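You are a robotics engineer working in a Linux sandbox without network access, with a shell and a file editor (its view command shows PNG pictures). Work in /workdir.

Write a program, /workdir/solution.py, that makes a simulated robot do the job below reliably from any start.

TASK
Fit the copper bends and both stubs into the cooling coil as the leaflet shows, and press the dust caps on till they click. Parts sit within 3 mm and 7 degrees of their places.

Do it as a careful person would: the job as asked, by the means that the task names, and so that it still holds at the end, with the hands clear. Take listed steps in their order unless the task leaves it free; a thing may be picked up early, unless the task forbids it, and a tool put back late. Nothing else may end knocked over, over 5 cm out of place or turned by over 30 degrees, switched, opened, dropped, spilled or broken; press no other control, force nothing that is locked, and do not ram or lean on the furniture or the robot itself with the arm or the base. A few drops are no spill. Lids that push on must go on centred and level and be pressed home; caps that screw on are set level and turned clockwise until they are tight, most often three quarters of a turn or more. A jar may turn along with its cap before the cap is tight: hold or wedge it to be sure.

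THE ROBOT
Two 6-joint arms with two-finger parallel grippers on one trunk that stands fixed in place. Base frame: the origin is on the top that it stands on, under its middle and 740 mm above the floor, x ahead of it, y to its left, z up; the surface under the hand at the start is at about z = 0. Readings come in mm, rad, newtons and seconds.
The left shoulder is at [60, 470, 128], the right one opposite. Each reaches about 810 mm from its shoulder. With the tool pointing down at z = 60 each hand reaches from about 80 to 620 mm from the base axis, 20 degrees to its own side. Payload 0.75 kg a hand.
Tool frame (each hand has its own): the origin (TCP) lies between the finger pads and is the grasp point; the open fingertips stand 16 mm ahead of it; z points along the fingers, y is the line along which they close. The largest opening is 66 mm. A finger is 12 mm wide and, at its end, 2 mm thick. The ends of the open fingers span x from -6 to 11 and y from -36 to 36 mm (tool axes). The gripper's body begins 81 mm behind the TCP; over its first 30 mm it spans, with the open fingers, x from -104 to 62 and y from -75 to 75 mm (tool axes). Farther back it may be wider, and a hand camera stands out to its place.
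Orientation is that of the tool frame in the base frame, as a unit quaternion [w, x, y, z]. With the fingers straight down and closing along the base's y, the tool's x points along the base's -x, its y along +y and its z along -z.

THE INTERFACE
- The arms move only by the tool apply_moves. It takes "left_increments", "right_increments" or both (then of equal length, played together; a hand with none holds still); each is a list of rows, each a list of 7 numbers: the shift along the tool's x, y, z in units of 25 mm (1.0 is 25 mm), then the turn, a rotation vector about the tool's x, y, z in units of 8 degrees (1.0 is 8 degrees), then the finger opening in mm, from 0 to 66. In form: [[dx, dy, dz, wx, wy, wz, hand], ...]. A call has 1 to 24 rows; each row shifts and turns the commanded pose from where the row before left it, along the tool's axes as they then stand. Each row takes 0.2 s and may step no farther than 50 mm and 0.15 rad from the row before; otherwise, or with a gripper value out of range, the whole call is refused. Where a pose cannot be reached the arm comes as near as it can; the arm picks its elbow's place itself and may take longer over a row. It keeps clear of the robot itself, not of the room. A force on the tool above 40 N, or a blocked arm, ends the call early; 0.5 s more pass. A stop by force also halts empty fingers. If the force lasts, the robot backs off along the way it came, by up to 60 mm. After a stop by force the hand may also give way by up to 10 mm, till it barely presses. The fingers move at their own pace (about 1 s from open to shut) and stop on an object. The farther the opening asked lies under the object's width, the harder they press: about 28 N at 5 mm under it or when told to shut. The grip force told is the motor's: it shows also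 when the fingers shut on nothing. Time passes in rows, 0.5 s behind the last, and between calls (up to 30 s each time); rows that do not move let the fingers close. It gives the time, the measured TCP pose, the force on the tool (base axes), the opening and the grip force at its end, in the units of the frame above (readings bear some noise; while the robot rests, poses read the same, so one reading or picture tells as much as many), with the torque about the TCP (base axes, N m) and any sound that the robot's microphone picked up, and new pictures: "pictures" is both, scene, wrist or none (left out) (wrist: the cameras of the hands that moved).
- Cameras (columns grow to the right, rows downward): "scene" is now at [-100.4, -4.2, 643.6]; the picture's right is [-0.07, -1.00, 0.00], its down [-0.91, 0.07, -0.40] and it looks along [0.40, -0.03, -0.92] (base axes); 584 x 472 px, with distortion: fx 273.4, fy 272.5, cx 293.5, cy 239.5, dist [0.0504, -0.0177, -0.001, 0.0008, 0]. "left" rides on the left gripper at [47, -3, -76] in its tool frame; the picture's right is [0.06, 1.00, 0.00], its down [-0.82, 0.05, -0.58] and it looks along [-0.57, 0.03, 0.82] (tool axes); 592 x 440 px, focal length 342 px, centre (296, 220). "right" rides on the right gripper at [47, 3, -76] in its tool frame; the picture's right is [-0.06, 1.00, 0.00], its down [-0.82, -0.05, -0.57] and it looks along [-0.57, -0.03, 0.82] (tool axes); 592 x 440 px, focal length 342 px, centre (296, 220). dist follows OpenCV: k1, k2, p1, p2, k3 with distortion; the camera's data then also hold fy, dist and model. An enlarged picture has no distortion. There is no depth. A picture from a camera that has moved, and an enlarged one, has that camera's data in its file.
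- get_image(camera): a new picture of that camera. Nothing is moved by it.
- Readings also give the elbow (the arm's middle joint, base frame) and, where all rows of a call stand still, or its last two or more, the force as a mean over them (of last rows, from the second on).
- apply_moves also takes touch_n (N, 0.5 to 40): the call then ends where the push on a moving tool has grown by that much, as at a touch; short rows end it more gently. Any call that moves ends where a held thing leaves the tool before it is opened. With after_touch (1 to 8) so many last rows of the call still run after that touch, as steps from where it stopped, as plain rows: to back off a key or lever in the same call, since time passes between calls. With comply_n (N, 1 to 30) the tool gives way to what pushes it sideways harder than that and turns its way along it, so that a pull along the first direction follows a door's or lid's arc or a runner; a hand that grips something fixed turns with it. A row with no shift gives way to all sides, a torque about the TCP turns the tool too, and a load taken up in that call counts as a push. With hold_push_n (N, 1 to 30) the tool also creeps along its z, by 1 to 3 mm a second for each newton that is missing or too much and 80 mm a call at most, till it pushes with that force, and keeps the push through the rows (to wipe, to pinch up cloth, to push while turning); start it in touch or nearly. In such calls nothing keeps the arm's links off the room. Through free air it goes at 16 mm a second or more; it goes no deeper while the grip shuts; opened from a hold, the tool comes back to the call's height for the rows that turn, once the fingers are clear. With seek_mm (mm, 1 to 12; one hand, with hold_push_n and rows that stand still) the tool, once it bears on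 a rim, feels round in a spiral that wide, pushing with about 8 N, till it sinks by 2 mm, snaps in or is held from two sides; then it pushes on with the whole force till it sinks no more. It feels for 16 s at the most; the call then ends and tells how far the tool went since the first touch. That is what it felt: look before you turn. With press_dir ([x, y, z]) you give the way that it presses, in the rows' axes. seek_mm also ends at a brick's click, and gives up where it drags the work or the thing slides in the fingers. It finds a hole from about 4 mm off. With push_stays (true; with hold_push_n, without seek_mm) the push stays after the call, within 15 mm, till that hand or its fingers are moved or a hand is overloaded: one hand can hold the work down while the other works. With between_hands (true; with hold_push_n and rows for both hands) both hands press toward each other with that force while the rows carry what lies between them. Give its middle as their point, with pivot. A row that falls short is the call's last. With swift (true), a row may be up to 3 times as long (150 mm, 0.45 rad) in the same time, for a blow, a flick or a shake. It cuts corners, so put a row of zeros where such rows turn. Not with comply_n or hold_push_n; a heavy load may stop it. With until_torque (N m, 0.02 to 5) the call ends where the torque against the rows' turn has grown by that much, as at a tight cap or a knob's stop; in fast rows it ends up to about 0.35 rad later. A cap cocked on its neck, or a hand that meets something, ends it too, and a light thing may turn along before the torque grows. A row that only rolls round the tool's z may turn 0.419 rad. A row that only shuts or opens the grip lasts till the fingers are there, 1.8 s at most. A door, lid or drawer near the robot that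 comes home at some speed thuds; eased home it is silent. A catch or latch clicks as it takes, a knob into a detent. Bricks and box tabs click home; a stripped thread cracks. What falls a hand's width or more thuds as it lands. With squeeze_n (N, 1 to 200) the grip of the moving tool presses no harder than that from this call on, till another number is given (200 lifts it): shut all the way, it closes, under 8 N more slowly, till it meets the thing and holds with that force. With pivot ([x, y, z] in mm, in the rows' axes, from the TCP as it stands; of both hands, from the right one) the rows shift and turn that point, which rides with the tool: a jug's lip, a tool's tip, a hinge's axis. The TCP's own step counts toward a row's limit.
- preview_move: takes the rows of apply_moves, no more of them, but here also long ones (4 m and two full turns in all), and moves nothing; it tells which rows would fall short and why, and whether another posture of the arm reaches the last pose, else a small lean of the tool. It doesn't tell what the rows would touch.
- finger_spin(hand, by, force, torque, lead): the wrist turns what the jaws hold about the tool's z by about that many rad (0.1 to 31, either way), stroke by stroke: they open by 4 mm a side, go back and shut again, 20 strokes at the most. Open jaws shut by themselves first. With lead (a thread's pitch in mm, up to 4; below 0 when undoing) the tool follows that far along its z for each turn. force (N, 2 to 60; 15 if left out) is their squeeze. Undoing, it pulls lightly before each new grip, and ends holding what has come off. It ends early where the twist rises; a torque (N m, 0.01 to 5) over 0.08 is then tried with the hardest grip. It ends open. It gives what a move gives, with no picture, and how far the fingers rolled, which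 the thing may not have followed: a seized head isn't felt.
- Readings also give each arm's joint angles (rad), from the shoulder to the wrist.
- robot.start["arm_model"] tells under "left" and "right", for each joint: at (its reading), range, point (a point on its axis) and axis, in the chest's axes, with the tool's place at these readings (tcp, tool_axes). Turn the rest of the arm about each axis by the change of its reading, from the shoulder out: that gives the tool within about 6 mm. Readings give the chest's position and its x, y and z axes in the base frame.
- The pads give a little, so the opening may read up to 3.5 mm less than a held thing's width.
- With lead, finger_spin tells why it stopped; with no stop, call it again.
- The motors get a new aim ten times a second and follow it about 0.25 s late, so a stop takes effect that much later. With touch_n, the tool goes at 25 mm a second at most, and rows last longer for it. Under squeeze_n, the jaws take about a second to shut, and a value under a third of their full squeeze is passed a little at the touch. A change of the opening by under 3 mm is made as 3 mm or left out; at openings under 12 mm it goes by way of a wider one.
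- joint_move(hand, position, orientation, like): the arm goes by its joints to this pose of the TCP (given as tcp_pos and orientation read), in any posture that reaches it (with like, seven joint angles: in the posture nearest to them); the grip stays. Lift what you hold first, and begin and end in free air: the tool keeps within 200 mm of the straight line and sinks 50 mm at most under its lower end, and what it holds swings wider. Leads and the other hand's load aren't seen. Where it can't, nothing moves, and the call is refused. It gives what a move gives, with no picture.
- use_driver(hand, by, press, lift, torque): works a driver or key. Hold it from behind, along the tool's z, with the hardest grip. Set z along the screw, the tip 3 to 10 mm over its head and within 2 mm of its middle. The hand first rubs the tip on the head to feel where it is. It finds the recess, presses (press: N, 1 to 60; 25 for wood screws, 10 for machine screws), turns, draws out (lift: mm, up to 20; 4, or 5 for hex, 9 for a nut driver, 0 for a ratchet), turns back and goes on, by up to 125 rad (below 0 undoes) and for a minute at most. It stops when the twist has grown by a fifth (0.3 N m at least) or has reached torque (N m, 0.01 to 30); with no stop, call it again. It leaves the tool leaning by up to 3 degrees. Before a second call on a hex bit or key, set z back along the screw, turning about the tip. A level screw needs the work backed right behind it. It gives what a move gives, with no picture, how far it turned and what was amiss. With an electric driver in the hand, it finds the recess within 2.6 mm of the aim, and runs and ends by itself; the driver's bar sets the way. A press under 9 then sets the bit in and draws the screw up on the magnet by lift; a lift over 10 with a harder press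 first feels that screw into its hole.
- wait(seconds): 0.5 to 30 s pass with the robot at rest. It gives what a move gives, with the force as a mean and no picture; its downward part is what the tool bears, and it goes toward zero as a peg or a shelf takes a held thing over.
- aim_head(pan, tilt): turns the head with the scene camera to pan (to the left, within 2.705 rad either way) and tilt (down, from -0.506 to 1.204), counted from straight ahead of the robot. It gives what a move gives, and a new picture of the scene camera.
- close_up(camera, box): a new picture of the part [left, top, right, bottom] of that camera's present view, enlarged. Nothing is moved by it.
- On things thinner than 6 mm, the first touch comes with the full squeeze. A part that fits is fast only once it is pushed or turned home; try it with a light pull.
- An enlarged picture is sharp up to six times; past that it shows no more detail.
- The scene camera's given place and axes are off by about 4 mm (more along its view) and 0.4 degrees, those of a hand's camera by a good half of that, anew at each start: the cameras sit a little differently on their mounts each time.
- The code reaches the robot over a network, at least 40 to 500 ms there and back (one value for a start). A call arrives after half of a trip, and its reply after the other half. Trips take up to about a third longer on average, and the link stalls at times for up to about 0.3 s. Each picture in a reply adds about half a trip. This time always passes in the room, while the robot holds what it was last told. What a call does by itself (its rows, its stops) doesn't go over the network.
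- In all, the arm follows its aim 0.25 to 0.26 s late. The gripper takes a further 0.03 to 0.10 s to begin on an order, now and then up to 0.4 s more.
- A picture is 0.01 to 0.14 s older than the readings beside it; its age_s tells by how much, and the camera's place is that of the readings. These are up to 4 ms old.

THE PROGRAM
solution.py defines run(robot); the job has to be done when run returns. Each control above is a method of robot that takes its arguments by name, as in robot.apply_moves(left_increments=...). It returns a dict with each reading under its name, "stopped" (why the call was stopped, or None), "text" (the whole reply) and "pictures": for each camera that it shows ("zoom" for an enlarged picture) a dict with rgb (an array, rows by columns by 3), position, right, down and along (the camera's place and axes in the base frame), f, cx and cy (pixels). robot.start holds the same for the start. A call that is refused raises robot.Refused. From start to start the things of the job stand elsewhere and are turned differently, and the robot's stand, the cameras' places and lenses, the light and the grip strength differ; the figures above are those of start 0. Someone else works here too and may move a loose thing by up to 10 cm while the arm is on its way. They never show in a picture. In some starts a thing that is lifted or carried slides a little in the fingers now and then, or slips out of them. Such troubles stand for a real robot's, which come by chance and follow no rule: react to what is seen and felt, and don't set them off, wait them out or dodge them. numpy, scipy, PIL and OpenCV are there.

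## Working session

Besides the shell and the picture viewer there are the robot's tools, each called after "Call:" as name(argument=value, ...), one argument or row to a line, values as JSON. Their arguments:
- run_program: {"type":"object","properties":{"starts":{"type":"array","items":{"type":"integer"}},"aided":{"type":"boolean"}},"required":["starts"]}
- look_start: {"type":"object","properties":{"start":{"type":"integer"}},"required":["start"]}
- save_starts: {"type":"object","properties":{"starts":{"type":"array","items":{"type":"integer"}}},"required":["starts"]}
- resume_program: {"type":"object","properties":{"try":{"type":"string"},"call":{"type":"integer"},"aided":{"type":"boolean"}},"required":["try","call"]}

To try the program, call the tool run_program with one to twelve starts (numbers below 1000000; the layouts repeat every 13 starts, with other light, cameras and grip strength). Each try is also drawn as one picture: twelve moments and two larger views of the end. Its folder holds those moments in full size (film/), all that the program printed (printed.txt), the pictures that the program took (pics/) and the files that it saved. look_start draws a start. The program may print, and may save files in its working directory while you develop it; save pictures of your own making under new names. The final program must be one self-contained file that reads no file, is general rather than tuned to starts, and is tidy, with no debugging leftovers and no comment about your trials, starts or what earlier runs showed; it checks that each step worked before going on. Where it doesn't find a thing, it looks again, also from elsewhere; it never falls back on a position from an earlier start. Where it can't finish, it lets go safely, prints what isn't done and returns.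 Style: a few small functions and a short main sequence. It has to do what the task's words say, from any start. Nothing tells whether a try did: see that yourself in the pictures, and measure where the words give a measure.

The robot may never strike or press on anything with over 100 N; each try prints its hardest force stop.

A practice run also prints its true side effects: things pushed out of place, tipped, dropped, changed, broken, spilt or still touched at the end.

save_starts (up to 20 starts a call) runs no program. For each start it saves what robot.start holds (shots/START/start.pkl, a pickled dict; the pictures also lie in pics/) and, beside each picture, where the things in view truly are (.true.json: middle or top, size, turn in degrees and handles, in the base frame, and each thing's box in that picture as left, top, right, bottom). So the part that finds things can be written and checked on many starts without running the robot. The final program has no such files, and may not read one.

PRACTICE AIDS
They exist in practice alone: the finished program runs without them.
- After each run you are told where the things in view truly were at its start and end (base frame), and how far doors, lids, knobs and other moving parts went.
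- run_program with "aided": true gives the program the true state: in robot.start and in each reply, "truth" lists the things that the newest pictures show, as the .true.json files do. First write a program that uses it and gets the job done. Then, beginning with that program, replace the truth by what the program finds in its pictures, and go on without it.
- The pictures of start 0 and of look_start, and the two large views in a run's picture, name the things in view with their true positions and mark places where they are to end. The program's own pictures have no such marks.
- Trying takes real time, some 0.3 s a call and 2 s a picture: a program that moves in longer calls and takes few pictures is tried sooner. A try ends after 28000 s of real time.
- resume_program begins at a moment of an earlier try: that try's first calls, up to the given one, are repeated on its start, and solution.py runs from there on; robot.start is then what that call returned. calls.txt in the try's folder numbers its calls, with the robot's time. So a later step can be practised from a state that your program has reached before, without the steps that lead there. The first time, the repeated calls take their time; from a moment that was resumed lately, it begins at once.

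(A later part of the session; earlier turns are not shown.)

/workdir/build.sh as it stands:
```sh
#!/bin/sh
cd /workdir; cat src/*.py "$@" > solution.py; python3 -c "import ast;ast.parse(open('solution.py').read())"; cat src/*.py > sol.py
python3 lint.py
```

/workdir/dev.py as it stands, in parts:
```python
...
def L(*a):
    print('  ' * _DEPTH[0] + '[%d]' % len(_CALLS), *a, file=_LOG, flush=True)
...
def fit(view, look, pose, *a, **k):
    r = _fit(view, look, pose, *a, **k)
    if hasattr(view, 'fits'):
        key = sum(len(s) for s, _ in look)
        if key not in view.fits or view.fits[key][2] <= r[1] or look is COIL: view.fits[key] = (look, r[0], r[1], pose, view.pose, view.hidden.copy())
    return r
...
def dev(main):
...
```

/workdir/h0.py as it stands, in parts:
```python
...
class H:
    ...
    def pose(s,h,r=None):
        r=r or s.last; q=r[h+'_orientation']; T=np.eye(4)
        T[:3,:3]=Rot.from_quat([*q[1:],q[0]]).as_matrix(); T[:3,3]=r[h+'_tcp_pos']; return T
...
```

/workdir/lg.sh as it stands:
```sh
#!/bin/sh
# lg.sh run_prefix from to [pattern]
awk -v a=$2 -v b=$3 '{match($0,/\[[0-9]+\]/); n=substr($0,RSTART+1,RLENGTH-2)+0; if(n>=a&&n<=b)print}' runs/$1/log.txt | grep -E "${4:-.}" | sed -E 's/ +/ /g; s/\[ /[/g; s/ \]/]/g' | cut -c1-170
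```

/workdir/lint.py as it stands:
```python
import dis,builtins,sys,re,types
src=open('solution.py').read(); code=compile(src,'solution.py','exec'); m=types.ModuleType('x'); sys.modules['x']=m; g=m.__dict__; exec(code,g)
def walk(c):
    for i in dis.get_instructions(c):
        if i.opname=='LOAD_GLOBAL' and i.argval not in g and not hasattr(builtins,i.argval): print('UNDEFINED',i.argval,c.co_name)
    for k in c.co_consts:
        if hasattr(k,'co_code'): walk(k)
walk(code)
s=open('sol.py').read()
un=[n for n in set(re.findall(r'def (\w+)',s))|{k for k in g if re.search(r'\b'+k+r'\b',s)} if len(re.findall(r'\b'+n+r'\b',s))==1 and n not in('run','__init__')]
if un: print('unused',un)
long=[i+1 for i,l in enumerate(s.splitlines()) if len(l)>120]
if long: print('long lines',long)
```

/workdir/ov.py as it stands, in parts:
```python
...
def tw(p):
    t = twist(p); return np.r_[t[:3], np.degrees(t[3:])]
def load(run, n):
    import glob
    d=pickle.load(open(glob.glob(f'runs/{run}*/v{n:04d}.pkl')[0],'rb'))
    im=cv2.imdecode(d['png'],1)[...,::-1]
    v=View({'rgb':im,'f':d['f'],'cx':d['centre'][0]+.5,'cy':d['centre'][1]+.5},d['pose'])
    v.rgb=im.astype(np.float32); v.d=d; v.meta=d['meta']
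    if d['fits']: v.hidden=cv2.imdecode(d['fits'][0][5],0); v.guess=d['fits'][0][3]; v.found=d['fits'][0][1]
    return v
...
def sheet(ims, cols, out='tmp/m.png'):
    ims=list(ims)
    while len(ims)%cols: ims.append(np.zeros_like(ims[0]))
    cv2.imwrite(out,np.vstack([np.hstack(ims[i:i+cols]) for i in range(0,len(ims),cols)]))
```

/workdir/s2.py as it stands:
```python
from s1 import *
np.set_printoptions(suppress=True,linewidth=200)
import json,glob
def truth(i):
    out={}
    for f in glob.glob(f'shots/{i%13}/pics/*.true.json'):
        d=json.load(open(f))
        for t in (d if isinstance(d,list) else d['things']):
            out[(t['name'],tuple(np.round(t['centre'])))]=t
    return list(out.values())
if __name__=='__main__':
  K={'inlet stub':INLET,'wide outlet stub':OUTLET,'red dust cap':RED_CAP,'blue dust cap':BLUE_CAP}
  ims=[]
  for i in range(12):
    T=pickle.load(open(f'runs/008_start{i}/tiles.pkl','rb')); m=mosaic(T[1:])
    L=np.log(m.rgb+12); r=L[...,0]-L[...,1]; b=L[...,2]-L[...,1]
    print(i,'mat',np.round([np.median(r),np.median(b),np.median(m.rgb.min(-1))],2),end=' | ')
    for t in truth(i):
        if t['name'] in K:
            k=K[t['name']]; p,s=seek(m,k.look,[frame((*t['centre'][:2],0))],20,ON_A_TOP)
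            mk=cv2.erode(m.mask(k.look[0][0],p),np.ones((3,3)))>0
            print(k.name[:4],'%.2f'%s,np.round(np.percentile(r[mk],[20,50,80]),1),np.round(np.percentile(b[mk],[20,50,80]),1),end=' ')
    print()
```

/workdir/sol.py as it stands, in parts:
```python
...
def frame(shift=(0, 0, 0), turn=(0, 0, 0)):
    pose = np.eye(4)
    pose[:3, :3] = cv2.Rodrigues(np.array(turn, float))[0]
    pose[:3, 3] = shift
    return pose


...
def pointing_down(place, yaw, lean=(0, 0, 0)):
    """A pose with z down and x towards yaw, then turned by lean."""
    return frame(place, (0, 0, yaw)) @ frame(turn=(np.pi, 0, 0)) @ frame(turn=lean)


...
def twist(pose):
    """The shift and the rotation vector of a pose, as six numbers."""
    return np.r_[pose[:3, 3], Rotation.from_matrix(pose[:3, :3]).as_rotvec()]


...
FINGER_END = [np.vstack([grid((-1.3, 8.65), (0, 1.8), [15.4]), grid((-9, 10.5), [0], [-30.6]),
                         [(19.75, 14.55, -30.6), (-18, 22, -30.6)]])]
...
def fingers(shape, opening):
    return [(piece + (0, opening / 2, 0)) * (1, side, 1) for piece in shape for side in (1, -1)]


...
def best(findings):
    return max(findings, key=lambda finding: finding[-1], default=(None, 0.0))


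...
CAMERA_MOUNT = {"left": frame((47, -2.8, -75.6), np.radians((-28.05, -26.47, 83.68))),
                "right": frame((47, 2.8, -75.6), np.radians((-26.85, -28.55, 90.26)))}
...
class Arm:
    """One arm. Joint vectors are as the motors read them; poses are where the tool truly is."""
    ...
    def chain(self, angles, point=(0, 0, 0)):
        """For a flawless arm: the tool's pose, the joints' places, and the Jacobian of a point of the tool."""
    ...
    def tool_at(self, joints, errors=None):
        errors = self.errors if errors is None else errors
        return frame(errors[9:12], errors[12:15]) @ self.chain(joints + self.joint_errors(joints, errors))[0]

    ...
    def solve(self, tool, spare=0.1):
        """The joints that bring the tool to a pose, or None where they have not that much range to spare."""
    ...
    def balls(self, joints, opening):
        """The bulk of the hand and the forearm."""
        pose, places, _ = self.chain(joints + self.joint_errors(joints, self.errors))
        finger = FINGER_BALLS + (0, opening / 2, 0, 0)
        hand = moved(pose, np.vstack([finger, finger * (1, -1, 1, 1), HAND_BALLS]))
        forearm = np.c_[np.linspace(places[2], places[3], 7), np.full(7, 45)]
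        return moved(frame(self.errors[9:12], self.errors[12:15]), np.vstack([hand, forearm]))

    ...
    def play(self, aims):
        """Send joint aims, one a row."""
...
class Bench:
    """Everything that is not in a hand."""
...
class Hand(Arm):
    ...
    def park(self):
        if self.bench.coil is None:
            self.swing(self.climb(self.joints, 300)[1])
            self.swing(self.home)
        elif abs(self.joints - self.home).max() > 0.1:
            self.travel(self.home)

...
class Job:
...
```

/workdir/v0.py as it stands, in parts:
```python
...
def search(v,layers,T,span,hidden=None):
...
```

```bash
cd /workdir
./lg.sh 021_start56 56 182 | head -70
```

```text
[57] travel right 1 calls, to [156. 16. 198.] miss [-1.58 -5.02 3.77] q [1.47 0.39 1.17 -0.24 1.44 2.26]
[59] travel right 1 calls, to [232. 0. 241.] miss [-1.89 3.7 -6.15] q [1.18 0.33 1.08 0.09 1.48 2.88]
[60] learn_errors right 10 of 10 off [-0.3 0.03 -0.32 2.1 0.15 -3.88 -0.17 -0.33 0.14] base [-0.92 -6.29 -0.12] rms [0.56 0.73 1.2 0.24 0.24 0.16]
[60] learn_errors right 10 of 10 off [-0.31 0.01 -0.32 2.12 0.14 -3.89 -0.17 -0.32 0.14] base [-0.88 -6.32 -0.11] rms [0.58 0.73 1.22 0.24 0.25 0.17]
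[60] learn_errors right 10 of 10 off [-0.31 0.01 -0.33 2.11 0.14 -3.9 -0.17 -0.33 0.15] base [-0.94 -6.31 -0.12] rms [0.57 0.75 1.22 0.25 0.24 0.16]
[62] travel right 2 calls, to [295. -502. 311.] miss [5.58 0.22 8.22] q [-0.13 -0.39 1.72 0. 1.81 -0.13]
[72] spot coil [220.84 69.19 0. -0. -0. -90.29] [('wide b', 277, -227, 8), ('narrow', 232, -239, 8), ('narrow', 188, -251, 8), ('narrow', 353, 334, 8), ('narrow', 310, 35
[74] travel left 2 calls, to [44. -8. 259.] miss [1.94 1.72 -0.3] q [1.65 0.4 0.92 -0.16 1.78 -2.11]
[75] set_opening 66 -> 66.0
[77] travel left 1 calls, to [51. 25. 257.] miss [0.77 -2.85 -2.53] q [1.65 0.31 1.06 -0.18 1.82 -1.54]
[78] set_opening 66 -> 66.0
 [80] TEXT left hand out of reach, approached as far as the arm can: row 4 (row 4: the arm would meet the robot's body; short by 4.0 mm and 0.07 rad)
[80] travel left 1 calls, to [51. 31. 259.] miss [67.41 -57.61 0.12] q [1.75 0.2 1.21 -0.01 1.91 0.1]
[81] set_opening 66 -> 66.0
[82] identify blue cap [-16. 22. 138.] 0.16 [24. 13. 217.] tilt 90 None
 [83] TEXT left hand out of reach, approached as far as the arm can: row 2 (row 2: the arm would meet the robot's body; short by 9.0 mm and 0.035 rad)
[83] travel left 1 calls, to [51. 31. 259.] miss [-272.97 -66.95 53.32] q [1.1 0.6 0.85 -0.44 2.05 -0.97]
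[84] set_opening 66 -> 66.0
[85] spot coil [220.84 69.19 0. -0. -0. -90.29] [('wide b', 277, -227, 8), ('narrow', 232, -239, 8), ('narrow', 188, -251, 8), ('narrow', 353, 334, 8), ('narrow', 310, 35
 [86] TEXT left hand out of reach, approached as far as the arm can: row 8 (row 8: the arm would meet the robot's body; short by 6.0 mm and 0.07 rad)
[86] travel left 1 calls, to [9. 60. 222.] miss [-58.23 104.94 18.88] q [1.59 0.48 0.98 -0.13 1.6 -2.46]
[87] set_opening 66 -> 66.0
 [89] TEXT left hand out of reach, approached as far as the arm can: row 1 (row 1: the arm would meet the robot's body; short by 5.0 mm and 0.035 rad)
[89] travel left 1 calls, to [9. 61. 222.] miss [-77.99 52.51 18.87] q [1.57 0.35 1.18 -0.18 1.64 -1.59]
[90] set_opening 66 -> 66.0
 [93] TEXT left hand out of reach, approached as far as the arm can: row 8 (row 8: the arm would meet the robot's body; short by 1.0 mm and 0.052 rad)
 [94] TEXT left hand out of reach, approached as far as the arm can: row 10 (row 10: the arm would meet the robot's body; short by 3.0 mm and 0.052 rad)
[95] travel left 4 calls, to [4. 46. 247.] miss [-35.74 -20.14 44.] q [1.63 0.24 1.34 -0.08 1.73 -0.33]
[96] set_opening 66 -> 66.0
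[97] identify blue cap [21. 3. 82.] 0.47 [1. 10. 123.] tilt 97 None
[98] travel left 1 calls, to [51. 115. 222.] miss [1.34 139.35 -0.77] q [1.62 0.4 1.04 -0.13 1.62 -2.42]
[99] set_opening 66 -> 66.0
[101] travel left 1 calls, to [89. 184. 228.] miss [19.48 155.75 5.18] q [1.61 0.28 1.22 -0.18 1.68 -1.56]
[102] set_opening 66 -> 66.0
[104] travel left 1 calls, to [152. 189. 224.] miss [129.17 102.54 1.41] q [1.68 0.18 1.37 -0.07 1.77 -0.28]
[105] set_opening 66 -> 66.0
[106] identify blue cap [4. 23. 102.] 0.00 [-6. 9. 87.] tilt 122 None
 [107] TEXT left hand out of reach, approached as far as the arm can: row 13 (row 13: joint 5 at its end (1 is at the shoulder); short by 28.0 mm and 0.052 rad)
 [108] TEXT left hand out of reach, approached as far as the arm can: row 1 (row 1: joint 5 at its end (1 is at the shoulder); short by 25.0 mm and 0.035 rad)
[108] travel left 2 calls, to [-62. 412. 196.] miss [-353.78 -80.15 -103.05] q [-0.13 -0.39 1.72 -0. 1.81 -0.13]
 [109] TEXT left hand out of reach, approached as far as the arm can: row 2 (row 2: joint 5 at its end (1 is at the shoulder); short by 12.0 mm and 0.017 rad)
 [110] TEXT left hand out of reach, approached as far as the arm can: row 1 (row 1: joint 5 at its end (1 is at the shoulder); short by 26.0 mm and 0.052 rad)
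[111] travel left 3 calls, to [-118. 416. 197.] miss [-409.57 -76.39 -102.38] q [-0.13 -0.39 1.72 -0. 1.81 -0.13]
[112] travel right 1 calls, to [326. -105. 208.] miss [0.6 -3.73 -0.57] q [1.12 0.62 0.81 -0.45 2.03 -0.91]
[113] set_opening 66 -> 66.0
[114] spot coil [220.84 69.19 0. -0. -0. -90.29] [('wide b', 277, -227, 8), ('narrow', 232, -239, 8), ('narrow', 188, -251, 8), ('narrow', 353, 334, 8), ('narrow', 310, 3
[115] travel right 1 calls, to [292. -504. 308.] miss [2.75 -2.13 5.58] q [-0.13 -0.39 1.72 0. 1.81 -0.13]
[115] PICK left narrow bend [267. 365. 8.] up 1.0 cost 0.0 width 12.7 cpu 32
 [116] TEXT left hand out of reach, approached as far as the arm can: row 6 (row 6: joint 1 at its end (1 is at the shoulder); short by 22.0 mm and 0.087 rad)
 [117] TEXT left hand out of reach, approached as far as the arm can: row 2 (row 2: joint 1, 5 at its end (1 is at the shoulder); short by 10.0 mm and 0.052 rad)
 [118] TEXT left hand out of reach, approached as far as the arm can: row 1 (row 1: joint 1, 5 at its end (1 is at the shoulder); short by 8.0 mm and 0.052 rad)
 [118] travel RAISED Trouble("out of the left arm's reach")
[118] pick RAISED Trouble("out of the left arm's reach")
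 [119] TEXT left hand out of reach, approached as far as the arm can: row 2 (row 2: joint 1, 5 at its end (1 is at the shoulder); short by 6.0 mm and 0.017 rad)
 [120] TEXT left hand out of reach, approached as far as the arm can: row 22 (row 22: joint 1, 5 at its end (1 is at the shoulder); short by 4.0 mm and 0.017 rad)
[120] travel left 2 calls, to [-202. 469. 125.] miss [-493.04 -23.48 -174.67] q [-0.13 -0.39 1.72 -0. 1.81 -0.13]
[130] spot coil [220.84 69.19 0. -0. -0. -90.29] [('wide b', 277, -227, 8), ('narrow', 232, -239, 8), ('narrow', 188, -251, 8), ('narrow', 353, 334, 8), ('narrow', 310, 3
 [131] TEXT left hand out of reach, approached as far as the arm can: row 1 (row 1: joint 1, 5 at its end (1 is at the shoulder); short by 22.0 mm and 0.017 rad)
 [132] TEXT left hand out of reach, approached as far as the arm can: row 2 (row 2: joint 1, 5 at its end (1 is at the shoulder); short by 9.0 mm and 0.017 rad)
 [133] TEXT left hand out of reach, approached as far as the arm can: row 1 (row 1: joint 1 at its end (1 is at the shoulder); short by 19.0 mm and 0.035 rad)
 [134] TEXT left hand out of reach, approached as far as the arm can: row 13 (row 13: joint 2 at its end (1 is at the shoulder); short by 22.0 mm and 0.035 rad)
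[135] travel RAISED Trouble("out of the left arm's reach")
 [138] STOPPED stopped in row 20 (left hand): the force on the tool passed its limit at 52 N (the readings are from after the stop); the commanded pose is now the measure
[138] travel RAISED Trouble('the left arm was stopped: stopped in row 20 (left hand): the force on the tool passed its limit at 52 N (the readings are from after the stop
 [139] TEXT left hand out of reach, approached as far as the arm can: row 4 (row 4: the arm would meet the robot's body; short by 22.0 mm and 0.052 rad)
 [140] TEXT left hand out of reach, approached as far as the arm can: row 1 (row 1: the arm would meet the robot's body; short by 38.0 mm and 0.052 rad)
 [141] TEXT left hand out of reach, approached as far as the arm can: row 1 (row 1: the arm would meet the robot's body; short by 41.0 mm and 0.07 rad)
 [142] TEXT left hand out of reach, approached as far as the arm can: row 1 (row 1: the arm would meet the robot's body; short by 33.0 mm and 0.07 rad)
 [143] TEXT left hand out of reach, approached as far as the arm can: row 1 (row 1: the arm would meet the robot's body; short by 20.0 mm and 0.07 rad)
 [144] TEXT left hand out of reach, approached as far as the arm can: row 1 (row 1: the arm would meet the robot's body; short by 19.0 mm and 0.07 rad)
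```

```bash
cd /workdir && ./lg.sh 021_start61 455 565 | grep -v settle | head -70
```

```text
 [458] low [0.42 -1.35 8.84 0.69 0.19 -0.] F [-4.4, 3.1, 1.2] 17.4
 [458] dip [0.42 -1.35 8.84 0.69 0.19 -0.] F [-4.4, 3.1, 1.2] 17.4
 [459] low [0.38 0.24 4.25 -0.07 0.03 -0.15] F [4.0, -7.1, 2.4] 17.4
 [460] low [0.53 -0.4 -0.42 -0.37 -0.22 0.23] F [1.0, 0.0, 6.6] 17.4
 [461] low [0.49 -0.26 -0.43 -0.36 -0.21 0.23] F [0.7, -0.1, -1.9] 17.4
[461] lower True
[462] set_opening 37.4 -> 37.4
 [464] sight_coil 0.89 [-0.2 0.01 -0.4] [0.08 0.07 0.13]
 [465] sight_fitted outlet stub 0.94 [0.4 -0.16 -0.2 -0.07 0.27 0.44] None
[465] press_home ===== outlet stub None
[467] travel left 2 calls, to [295. 505. 299.] miss [4.09 1.91 -0.78] q [-0.13 -0.39 1.72 -0. 1.81 -0.13]
[467] PICK right red cap [560. -116. -0.] up 1.0 cost 1.6 width 18.0 cpu 82
 [469] travel right 2 calls, to [538. -123. 63.] miss [-1.64 -2.33 2.52] q [0.7 0.65 1.23 -0.27 0.89 0.53]
 [470] set_opening 38.0 -> 37.4
 [471] sight red cap 0.97 at [560.5 -115.33 0.95] moved [0.65 0.33 0.96] [0.1 0.02 -0.54]
 [473] sight red cap 0.98 at [560.39 -115.33 1.36] moved [-0.11 -0. 0.41] [0.09 0.01 2.39]
 [475] sight red cap 0.99 at [560.15 -115.61 1.7] moved [-0.25 -0.27 0.34] [0.08 -0.01 -0.32]
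 [483] set_opening 0 -> 17.4
 [486] inspect 1.00 change [-0.33 0.09 -0.19 -0.02 -0.77 0.03] opening 17.4
[486] set_down RAISED Trouble("the red cap can't be put there as it is held")
[486] set_down RAISED Trouble("the red cap can't be put there as it is held")
[486] set_down RAISED Trouble("the red cap can't be put there as it is held")
[486] set_down RAISED Trouble("the red cap can't be put there as it is held")
[486] set_down RAISED Trouble("the red cap can't be put there as it is held")
[486] set_down RAISED Trouble("the red cap can't be put there as it is held")
[486] set_down RAISED Trouble("the red cap can't be put there as it is held")
[486] set_down RAISED Trouble("the red cap can't be put there as it is held")
[486] set_down RAISED Trouble("the red cap can't be put there as it is held")
[486] set_down RAISED Trouble("the red cap can't be put there as it is held")
[486] set_down RAISED Trouble("the red cap can't be put there as it is held")
[486] set_down RAISED Trouble("the red cap can't be put there as it is held")
[486] set_down RAISED Trouble("the red cap can't be put there as it is held")
[486] set_down RAISED Trouble("the red cap can't be put there as it is held")
[486] set_down RAISED Trouble("the red cap can't be put there as it is held")
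[486] set_down RAISED Trouble("the red cap can't be put there as it is held")
[486] set_down RAISED Trouble("the red cap can't be put there as it is held")
[486] set_down RAISED Trouble("the red cap can't be put there as it is held")
[486] set_down RAISED Trouble("the red cap can't be put there as it is held")
[486] set_down RAISED Trouble("the red cap can't be put there as it is held")
[486] set_down RAISED Trouble("the red cap can't be put there as it is held")
[486] set_down RAISED Trouble("the red cap can't be put there as it is held")
[486] set_down RAISED Trouble("the red cap can't be put there as it is held")
[488] travel right 2 calls, to [301. -501. 307.] miss [4.62 -2.4 6.94] q [-0.13 -0.39 1.72 0. 1.81 -0.13]
[498] spot coil [274.76 73.77 0. 0. 0. -89.86] [('blue c', 239, -295, 0)] missing ['red cap'] leads []
[500] travel left 2 calls, to [387. 105. 205.] miss [1.69 1.88 -0.55] q [1.01 0.61 0.81 -0.47 1.9 -1.37]
[501] set_opening 66 -> 66.0
[502] spot coil [274.76 73.77 0. 0. 0. -89.86] [('blue c', 239, -295, 0)] missing ['red cap'] leads []
[504] travel left 2 calls, to [297. 504. 304.] miss [5.73 0.93 4.45] q [-0.13 -0.39 1.72 -0. 1.81 -0.13]
[506] travel right 2 calls, to [388. -96. 212.] miss [1.15 -3.06 2.35] q [1.05 0.65 0.76 -0.51 1.9 -1.39]
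 [507] TEXT heard: thud, thud
[507] set_opening 66 -> 65.8
[508] spot coil [274.76 73.77 0. 0. 0. -89.86] [('blue c', 239, -295, 0)] missing ['red cap'] leads []
[510] travel right 2 calls, to [299. -500. 301.] miss [2.03 -0.98 0.99] q [-0.13 -0.39 1.72 0. 1.81 -0.13]
[511] travel left 1 calls, to [365. 249. 203.] miss [-2.24 5.12 -2.67] q [0.8 0.29 1.33 -0.36 1.88 -0.92]
[512] set_opening 66 -> 66.0
[513] spot coil [274.76 73.77 0. 0. 0. -89.86] [('blue c', 239, -295, 0)] missing ['red cap'] leads []
[514] travel left 1 calls, to [296. 503. 305.] miss [4.54 0.46 5.54] q [-0.13 -0.39 1.72 -0. 1.81 -0.13]
[515] travel right 1 calls, to [101. -353. 212.] miss [1.61 -2.96 1.5] q [1.2 -0.45 2.15 0.05 1.94 0.09]
[516] set_opening 66 -> 65.8
[517] spot coil [274.76 73.77 0. 0. 0. -89.86] [('blue c', 239, -295, 0)] missing ['red cap'] leads []
[518] travel right 1 calls, to [105. -141. 211.] miss [-0.71 -5.53 0.79] q [1.43 0.26 1.37 0.02 2.02 0.02]
[519] set_opening 66 -> 65.8
[520] spot coil [274.76 73.77 0. 0. 0. -89.86] [('blue c', 239, -295, 0)] missing ['red cap'] leads []
[521] travel right 1 calls, to [301. -499. 303.] miss [4.69 -0.06 3.51] q [-0.13 -0.39 1.72 0. 1.81 -0.13]
[522] travel left 1 calls, to [106. 141. 205.] miss [1.56 4.88 -0.3] q [1.39 0.25 1.4 0.05 2.03 0.03]
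[523] set_opening 66 -> 66.0
[524] spot coil [274.76 73.77 0. 0. 0. -89.86] [('blue c', 239, -295, 0)] missing ['red cap'] leads []
[525] travel left 1 calls, to [97. 351. 207.] miss [-0.63 0.1 2.17] q [1.13 -0.45 2.17 0.07 1.96 0.06]
[526] set_opening 66 -> 66.0
[527] spot coil [274.76 73.77 0. 0. 0. -89.86] [('blue c', 239, -295, 0)] missing ['red cap'] leads []
```

```bash
cd /workdir && grep -l "out of reach" runs/*/log.txt; python3 - <<'EOF'
import pickle
C,S=pickle.load(open('runs/021_start56/calls.pkl','rb'))
r=C[79][2]; print(list(r.keys())); print(r['stopped']); print(r['text'][:500])
EOF
grep -l preview_move *.py runs/*/calls.txt | head; ./lg.sh 021_start62 30 45; ls runs/021_start62 | grep -E '^v00[34].*jpg' | head -5; grep -h "spot coil" runs/021_start56/log.txt | head -1 | sed 's/.*missing/missing/'
```

```text
runs/021_start56/log.txt
['stopped', 'text', 'clock', 'left_tcp_pos', 'left_orientation', 'left_force', 'left_ft_torque', 'left_opening', 'left_finger_force', 'left_joint angles', 'left_elbow', 'left hand out of reach, approached as far as the arm can', 'right_tcp_pos', 'right_orientation', 'right_force', 'right_ft_torque', 'right_opening', 'right_finger_force', 'right_joint angles', 'right_elbow', "left joints allow a turn about the tool's z of", 'chest position', 'chest axes', 'head pan, tilt', 'pictures']
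None
clock: 157.7
left_tcp_pos: [61.5, 39.6, 260.1]
left_orientation: [-0.019, 0.995, 0.035, 0.089]
left_force: [2.6, -5.9, 6.9]
left_ft_torque: [-0.4, 0.36, -0.74]
left_opening: 66.0
left_finger_force: 0.1
left_joint angles: [1.648, 0.304, 0.0, 1.066, -0.18, 1.826, -1.466]
left_elbow: [49.2, 324.1, 397.0]
left hand out of reach, approached as far as the arm can: row 4 (row 4: the arm would meet the robot's body; short by 4.0 mm and 0.07 rad)
right_tcp_pos: [294.0, -500.0, 307.5]
right_orientation: [
[31] travel left 1 calls, to [159. 21. 185.] miss [2.51 -1.41 -6.78] q [1.47 0.41 1.15 -0.27 1.68 0.68]
[33] travel left 1 calls, to [135. 129. 265.] miss [0.07 -2.43 -0.67] q [1.28 -0.08 1.55 0.13 1.61 1.17]
[35] travel left 1 calls, to [171. -23. 213.] miss [1.26 1.99 -0.14] q [1.38 0.46 0.97 -0.07 1.59 2.22]
[36] learn_errors left 7 of 7 off [1.69 0.4 0.12 -7.06 -0.04 -0.54 -0.1 0.08 -0.66] base [-5.8 -4.03 -0.58] rms [0.25 0.4 0.52 0.14 0.18 0.18]
[36] learn_errors left 10 of 10 off [1.73 0.51 0.03 -7.14 -0.01 -0.51 -0.12 0.04 -0.47] base [-6.1 -3.9 -0.86] rms [0.25 0.35 0.42 0.14 0.17 0.17]
[36] learn_errors left 10 of 10 off [1.72 0.49 0.04 -7.14 -0.01 -0.51 -0.12 0.04 -0.47] base [-6.11 -3.98 -0.88] rms [0.24 0.36 0.4 0.15 0.17 0.17]
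[38] travel left 2 calls, to [292. 513. 301.] miss [6.04 1.18 2.61] q [-0.13 -0.39 1.72 -0. 1.81 -0.13]
[41] travel right 2 calls, to [241. -5. 215.] miss [-0.69 -7.95 2.17] q [1.33 0.51 0.92 -0.32 1.66 -2.62]
[43] travel right 1 calls, to [303. -8. 220.] miss [-1.88 -0.47 3.06] q [1.03 0.56 0.79 0.15 1.69 -2.27]
[45] travel right 1 calls, to [301. -36. 245.] miss [3.54 1.08 -3.66] q [1.05 0.29 1.14 0.04 1.44 -1.71]
v0030.jpg
v0032.jpg
v0034.jpg
v0036.jpg
v0039.jpg
missing ['blue cap'] leads [[-15.0, 22.0, 138.0], [-109.0, 20.0, 190.0]]
```

```bash
cd /workdir && cat > fm.py <<'EOF'
"""find_mount supports over runs"""
import glob,sys
from ov import *
out=[]; ims=[]
for d in sorted(sum([glob.glob(f'runs/{p}*') for p in ('016','017','018','021')],[])):
    C,S=pickle.load(open(d+'/calls.pkl','rb'))
    for arm in ('left','right'):
        n=next(i+1 for i,c in enumerate(C) if c[0]=='get_image' and c[1]['camera']==arm)
        v=load(d[5:],n); s=v.d['fits'][0][2]; out.append((s,d[5:],arm,n,tw(v.found)[:3]))
out.sort(key=lambda o:o[0]); print(np.round([o[0] for o in out],2))
for o in out[:4]: print(o); ims.append(cv2.imread(f'runs/{o[1]}/v{o[3]:04d}.jpg'))
sheet(ims,2); pickle.dump(out,open('tmp/fm.pkl','wb'))
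print(np.std([o[4] for o in out[4:]],0), np.abs([o[4] for o in out[4:]]).max(0))
EOF
python3 fm.py
```

```text
[0.67 0.92 0.94 0.95 0.95 0.96 0.96 0.96 0.96 0.96 0.96 0.97 0.97 0.97 0.97 0.97 0.98 0.98 0.98 0.98 0.98 0.98 0.98 0.98 0.98 0.98 0.99 0.99 0.99 0.99 0.99 0.99 0.99 0.99 0.99 0.99 0.99 1.   1.
 1.   1.   1.   1.   1.   1.   1.   1.   1.   1.   1.   1.   1.   1.   1.   1.   1.   1.   1.   1.   1.   1.   1.   1.   1.   1.   1.   1.   1.   1.   1.   1.   1.   1.   1.   1.   1.  ]
(np.float64(0.668141592920354), '021_start62', 'right', 39, array([ 0.39,  1.22, -3.32]))
(np.float64(0.92), '021_start63', 'left', 15, array([-0.55, -0.72, -0.17]))
(np.float64(0.9422222222222222), '018_start44', 'left', 15, array([0.39, 0.94, 2.63]))
(np.float64(0.9482758620689655), '017_start34', 'left', 15, array([ 2.86,  1.68, -0.85]))
[1.7  1.16 2.13] [4.95 2.92 6.49]
```

View /workdir/tmp/m.png

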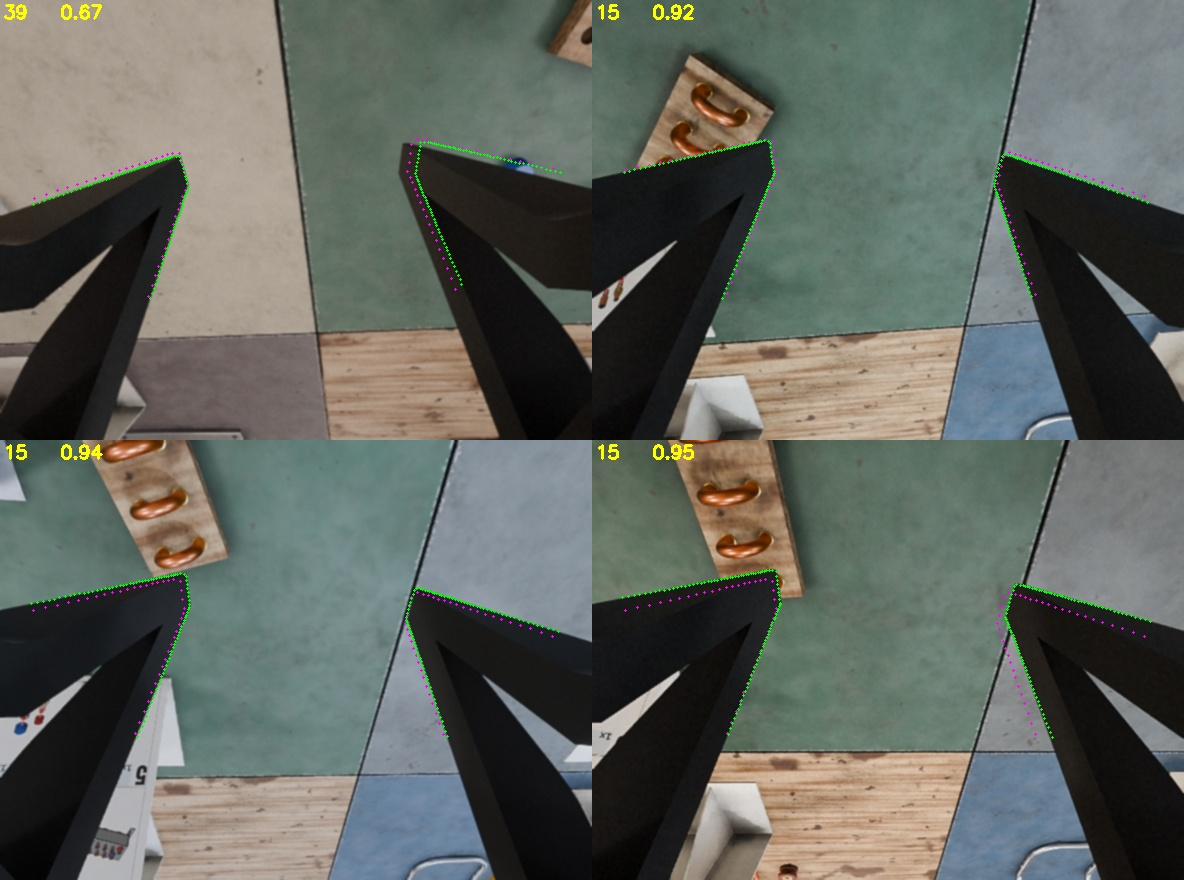

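```bash
cd /workdir
cat > x_body.py <<'EOF'
def main(robot):
    job = Job(robot); rng = np.random.default_rng(1); out = []
    for h in job.hands: h.park()
    for h in job.hands:
        n = 0
        while n < 160:
            p = rng.uniform((-150, -60, 10), (110, 160, 320)) * (1, h.side, 1)
            goal = h.solve(pointing_down(p, rng.uniform(-3.14, 3.14), (*rng.normal(0, 0.25, 2), 0)), 0.1)
            if goal is None: continue
            n += 1
            first = goal.copy(); first[0] -= 0.55
            aims = [h.aim, (h.aim + first) / 2, *np.linspace(first, goal, 23)]
            rows = [np.r_[twist(inv(h.chain(a + h.droop)[0]) @ h.chain(b + h.droop)[0]) / np.repeat((25, np.radians(8)), 3), 66].tolist() for a, b in zip(aims, aims[1:])]
            try: r = robot.preview_move(**{h.name + '_increments': rows})
            except robot.Refused as e: L('refused', e); continue
            out.append((h.name, np.array(aims[1:]) + h.droop, {k: v for k, v in r.items() if k != 'pictures'}))
    _pk.dump(out, open('body.pkl', 'wb'))
run = dev(main)
EOF
./build.sh dev.py x_body.py
cat > fm2.py <<'EOF'
from ov import *
out=pickle.load(open('tmp/fm.pkl','rb')); res=[]
for s,d,arm,n,t in out:
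    v=load(d,n); v.pose=CAMERA_MOUNT[arm]
    rs=[fit(v,[(fingers(FINGER_END,v.meta['opening']),dark)],np.eye(4),(3,3,5,2e-4,2e-4,.002),v.pose,(25,20,12,8,5,3),frame(v.pose[:3,2]*b)) for b in (0,5,10,-5)]
    p,su=best(rs); res.append((su,norm(p[:3,3]-t)))
    if s<.9 or res[-1][1]>.3: print(d,arm,s,[(round(x[1],2),x[0][:3,3]) for x in rs])
print(np.min(res,0),np.sort(np.array(res)[:,1])[-4:])
EOF
python3 fm2.py
```

```text
021_start62 right 0.668141592920354 [(np.float64(0.67), array([ 0.39,  1.22, -3.32])), (np.float64(1.0), array([-2.76, -1.38,  4.02])), (np.float64(1.0), array([-2.76, -1.38,  4.02])), (np.float64(0.67), array([ 0.39,  1.22, -3.32]))]
[0.92 0.  ] [0.03 0.04 0.05 8.41]
```

Call:
run_program(
  starts=[56],
  aided=true,
)

```text
start 56: the program ran to its end; ended at 95 s after 324 calls; force stops 0; side effects: none; picture: runs/022_start56/film.png
truly, at the start (base frame, mm): narrow coil bend middle [224.0, 385.0, 35.0], turned -110.0 degrees; narrow coil bend middle [267.0, 370.0, 35.0], turned -110.0 degrees; narrow coil bend middle [310.0, 354.0, 35.0], turned -110.0 degrees; narrow coil bend middle [354.0, 339.0, 35.0], turned -110.0 degrees; narrow coil bend middle [192.0, -246.0, 35.0], turned -74.0 degrees; narrow coil bend middle [236.0, -234.0, 35.0], turned -74.0 degrees; wide coil bend middle [280.0, -221.0, 37.0], turned -74.0 degrees; inlet stub middle [366.0, -236.0, 36.0], turned -20.0 degrees; wide outlet stub middle [386.0, -57.0, 31.0], turned 71.0 degrees; red dust cap middle [488.0, -190.0, 9.0], turned 129.0 degrees; blue dust cap middle [322.0, -42.0, 9.0], turned 168.0 degrees; finned cooling coil middle [223.0, 74.0, 62.0], turned -90.0 degrees; drilled kitting block middle [258.0, -228.0, 10.0], turned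 16.0 degrees; leaflet middle [537.0, 101.0, 133.0], turned -97.0 degrees; drilled kitting block middle [289.0, 362.0, 10.0], turned -20.0 degrees
truly, at the end (base frame, mm): narrow coil bend middle [224.0, 385.0, 35.0], turned -110.0 degrees; narrow coil bend middle [267.0, 370.0, 35.0], turned -110.0 degrees; narrow coil bend middle [310.0, 354.0, 35.0], turned -110.0 degrees; narrow coil bend middle [354.0, 339.0, 35.0], turned -110.0 degrees; narrow coil bend middle [192.0, -246.0, 35.0], turned -74.0 degrees; narrow coil bend middle [236.0, -234.0, 35.0], turned -74.0 degrees; wide coil bend middle [280.0, -221.0, 37.0], turned -74.0 degrees; inlet stub middle [366.0, -236.0, 36.0], turned -20.0 degrees; wide outlet stub middle [386.0, -57.0, 31.0], turned 71.0 degrees; red dust cap middle [488.0, -190.0, 9.0], turned 129.0 degrees; blue dust cap middle [322.0, -42.0, 9.0], turned 168.0 degrees; drilled kitting block middle [289.0, 362.0, 10.0], turned -20.0 degrees; drilled kitting block middle [258.0, -228.0, 10.0], turned 16.0 degrees
```

```bash
cd /workdir && ./build.sh; python3 - <<'EOF'
import pickle
O=pickle.load(open('runs/022_start56/body.pkl','rb'))
print(len(O), sum('body' in o[2]['text'] for o in O))
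for o in O[:5]: print({k:str(v)[:330] for k,v in o[2].items() if k in('text','stopped')}, list(o[2])[:6])
EOF
```

```text
320 154
{'stopped': 'None', 'text': 'every row is in reach'} ['stopped', 'text', 'every row is in reach', 'truth']
{'stopped': 'None', 'text': 'every row is in reach'} ['stopped', 'text', 'every row is in reach', 'truth']
{'stopped': 'None', 'text': 'every row is in reach'} ['stopped', 'text', 'every row is in reach', 'truth']
{'stopped': 'None', 'text': "left hand would fall short: row 14, 15, 16, 17, 18, 19, 20, 21, 22, 23, 24 (row 14: the arm would meet the robot's body; short by 6.0 mm and 0.017 rad; no clear posture reaches the last pose from here)"} ['stopped', 'text', 'left hand would fall short', 'truth']
{'stopped': 'None', 'text': "left hand would fall short: row 15, 16, 17, 18, 19, 20, 21, 22, 23, 24 (row 15: the arm would meet the robot's body; short by 4.0 mm and 0.017 rad; no clear posture reaches the last pose from here; it does with the tool turned by [-0.401, -0.332, -0.07] rad about the base axes)"} ['stopped', 'text', 'left hand would fall short', 'truth']
```

```bash
cd /workdir && cat > bd.py <<'EOF'
import re
from ov import *
from scipy.optimize import least_squares
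C,S=pickle.load(open('runs/019_start48/calls.pkl','rb'))
class R: start=dict(S,pictures={a:dict(rgb=np.zeros((440,592,3)),f=342,cx=296,cy=220,position=(0,0,0),right=(1,0,0),down=(0,1,0),along=(0,0,1)) for a in ('left','right')})
arms={a:Arm(R,a) for a in ('left','right')}
O=pickle.load(open('runs/022_start56/body.pkl','rb')); edge=[]; free=[]; tools=[]
for a,aims,r in O:
    m=re.search(r'\(row (\d+): the arm would meet',r['text'])
    if m and int(m[1])>2: k=int(m[1])-1; q=(aims[k]+aims[k-1])/2; edge.append(arms[a].balls(q,66)); tools.append((arms[a].tool_at(q),arms[a].chain(q)[1]))
    elif 'every' in r['text']: free.append(arms[a].balls(aims[-1],66))
def gap(b,others): return (cdist(b[:,:3],others[:,:3])-others[:,3]-b[:,3:]).min()
if __name__=='__main__':
    print(len(edge),len(free)); print('now: edge gaps',np.percentile([gap(b,Bench.ROBOT_BALLS) for b in edge],[0,10,50,90,100]),'free',np.percentile([gap(b,Bench.ROBOT_BALLS) for b in free],[0,10,50]))
    def model(p): return np.linspace((p[0],0,0,p[1]),(p[2],0,p[3],p[4]),20)
    for p0 in ([0,60,0,400,60],[0,60,-100,600,60],[0,60,0,200,60]):
        r=least_squares(lambda p:[gap(b,np.vstack([model(p),Bench.ROBOT_BALLS])) for b in edge]+[min(0,gap(b,model(p))) for b in free],p0,loss='soft_l1',f_scale=5)
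        print(r.x,round(r.cost),np.percentile(r.fun[:len(edge)],[0,10,50,90,100]),np.percentile(r.fun[len(edge):],[0,5,10]))
    im=np.full((700,1400,3),255,np.uint8)
    for T,P in tools:
        for p,c in ((T[:3,3],(0,0,255)),(P[4],(255,0,0))):
            cv2.circle(im,(int(350+p[0]*2),int(350-p[1]*2)),3,c,-1); cv2.circle(im,(int(750+norm(p[:2])*2),int(680-p[2]*1.2)),3,c,-1)
    cv2.circle(im,(350,350),112,(0,0,0)); cv2.line(im,(750,0),(750,700),0); [cv2.line(im,(750,680-120*k),(950,680-120*k),0) for k in range(6)]
    cv2.imwrite('tmp/m.png',cv2.resize(im,None,fx=.7,fy=.7,interpolation=cv2.INTER_AREA))
EOF
python3 bd.py
```

```text
151 166
now: edge gaps [-37.03  -2.3   11.51  40.88  65.84] free [-16.74  13.63  55.63]
[-266.06  -93.98 -202.2   420.41 -117.2 ] 10517 [-37.03  -2.3   11.51  40.88  65.84] [0. 0. 0.]
[   9.45   34.98 -268.33 1305.4  -105.99] 2373 [-37.03 -10.95   0.55   7.65  17.34] [-1.17  0.    0.  ]
[-103.22  -60.57  -91.58  275.95  -28.62] 10517 [-37.03  -2.3   11.51  40.88  65.84] [0. 0. 0.]
```

View /workdir/tmp/m.png

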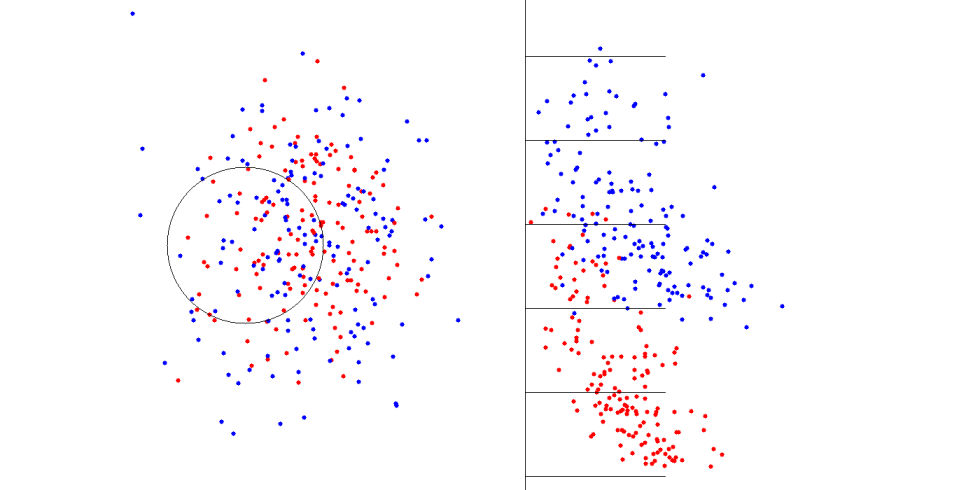

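```bash
cd /workdir && cat > bd2.py <<'EOF'
from bd import *
for a,b in (((5,0,60,35),(-60,0,330,10)),((5,0,60,40),(-60,0,330,15)),((0,0,60,45),(-60,0,330,20)),((0,0,60,45),(-80,0,330,35)),((0,0,0,56),(-80,0,330,30))):
    M=np.vstack([np.linspace(a,b,12),Bench.ROBOT_BALLS])
    print(a,b,np.percentile([gap(x,M) for x in edge],[10,50,90,100]),np.percentile([gap(x,M) for x in free],[0,10,25]))
EOF
python3 bd2.py; cat p1.py
```

```text
(5, 0, 60, 35) (-60, 0, 330, 10) [-23.13 -13.36  -1.63  11.37] [-16.74  -0.07  16.68]
(5, 0, 60, 40) (-60, 0, 330, 15) [-28.13 -18.25  -6.63   7.06] [-19.18  -5.07  13.49]
(0, 0, 60, 45) (-60, 0, 330, 20) [-31.39 -21.19  -9.26   7.06] [-23.75  -7.82  10.39]
(0, 0, 60, 45) (-80, 0, 330, 35) [-31.6  -21.19 -10.15   7.06] [-29.59  -7.58   6.68]
(0, 0, 0, 56) (-80, 0, 330, 30) [-26.32 -15.79  -3.84  10.19] [-23.42  -4.62  10.28]
# offline planning check on true layouts
from s2 import *
import sol,time
KN={'inlet stub':INLET,'wide outlet stub':OUTLET,'red dust cap':RED_CAP,'blue dust cap':BLUE_CAP,'narrow coil bend':NARROW,'wide coil bend':WIDE}
def world(i):
    class R: start=pickle.load(open(f'shots/{i}/start.pkl','rb'))
    job=Job(R); b=job.bench; T=truth(i)
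    if i==1: T=[t for t in T if t['name'] not in('finned cooling coil','red dust cap')]+[dict(name='finned cooling coil',centre=[227,-24,0],yaw=90),dict(name='red dust cap',centre=[337,-4,9],yaw=0)]
    for t in T:
        P=frame((*t['centre'][:2],0),(0,0,np.radians(t.get('yaw',0))))
        if t['name'] in KN: b.parts.append(Part(KN[t['name']],raised(P,8*('bend' in t['name']))))
        elif 'cooling' in t['name']: b.coil=P
        elif 'block' in t['name']: b.blocks.append(P@spin(np.pi/2))
        elif 'leaflet' in t['name']: b.leaflet=P@spin(np.pi/2)@frame((-97,0,0))
    for h in job.hands: h.joints=h.aim=h.home; h.droop*=0
    return job
rows=[0]
def play(s,aims):
    P=[s.chain(a)[0] for a in [s.aim,*aims]]
    for a,b in zip(P,P[1:]):
        t=twist(inv(a)@b); assert norm(t[:3])<49 and norm(t[3:])<.148,t
    s.aim=np.array(aims[-1]); s.joints=np.clip(s.joints,s.aim-FRICTION,s.aim+FRICTION); s.opening=s.asked_opening or s.w; rows[0]+=len(aims)+3
Arm.play=play
Hand.sight=lambda *a,**k:None; Hand.inspect=lambda *a:None; Hand.sight_seat=lambda s,seat:seat; Hand.press=lambda *a:True
Hand.confirm=lambda *a:None
op=Hand.pick
def pick(s,part,grip):
    s.w=grip.width; print(' %s:%s/%.0f'%(s.name[0],part.kind.name[:3],np.degrees(np.arcsin(grip.tool[2,0]))),end='x'*(grip.width>40)); op(s,part,grip)
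Hand.pick=pick
osd=Hand.set_down
def sd(s,spot): print('>%d,%d'%tuple(spot[:2,3]),end=''); osd(s,spot)
Hand.set_down=sd
if __name__=='__main__':
  for i in range(13):
    job=world(i); t0=time.time(); rows[0]=0; print(i,end='')
    try:
        while job.to_do:
            if job.advance(*job.to_do[0]): del job.to_do[0]
    except Trouble as e: print(' TROUBLE',e,end='')
    print(' %.0fs sim %.0fs'%(time.time()-t0,rows[0]*.2))
```

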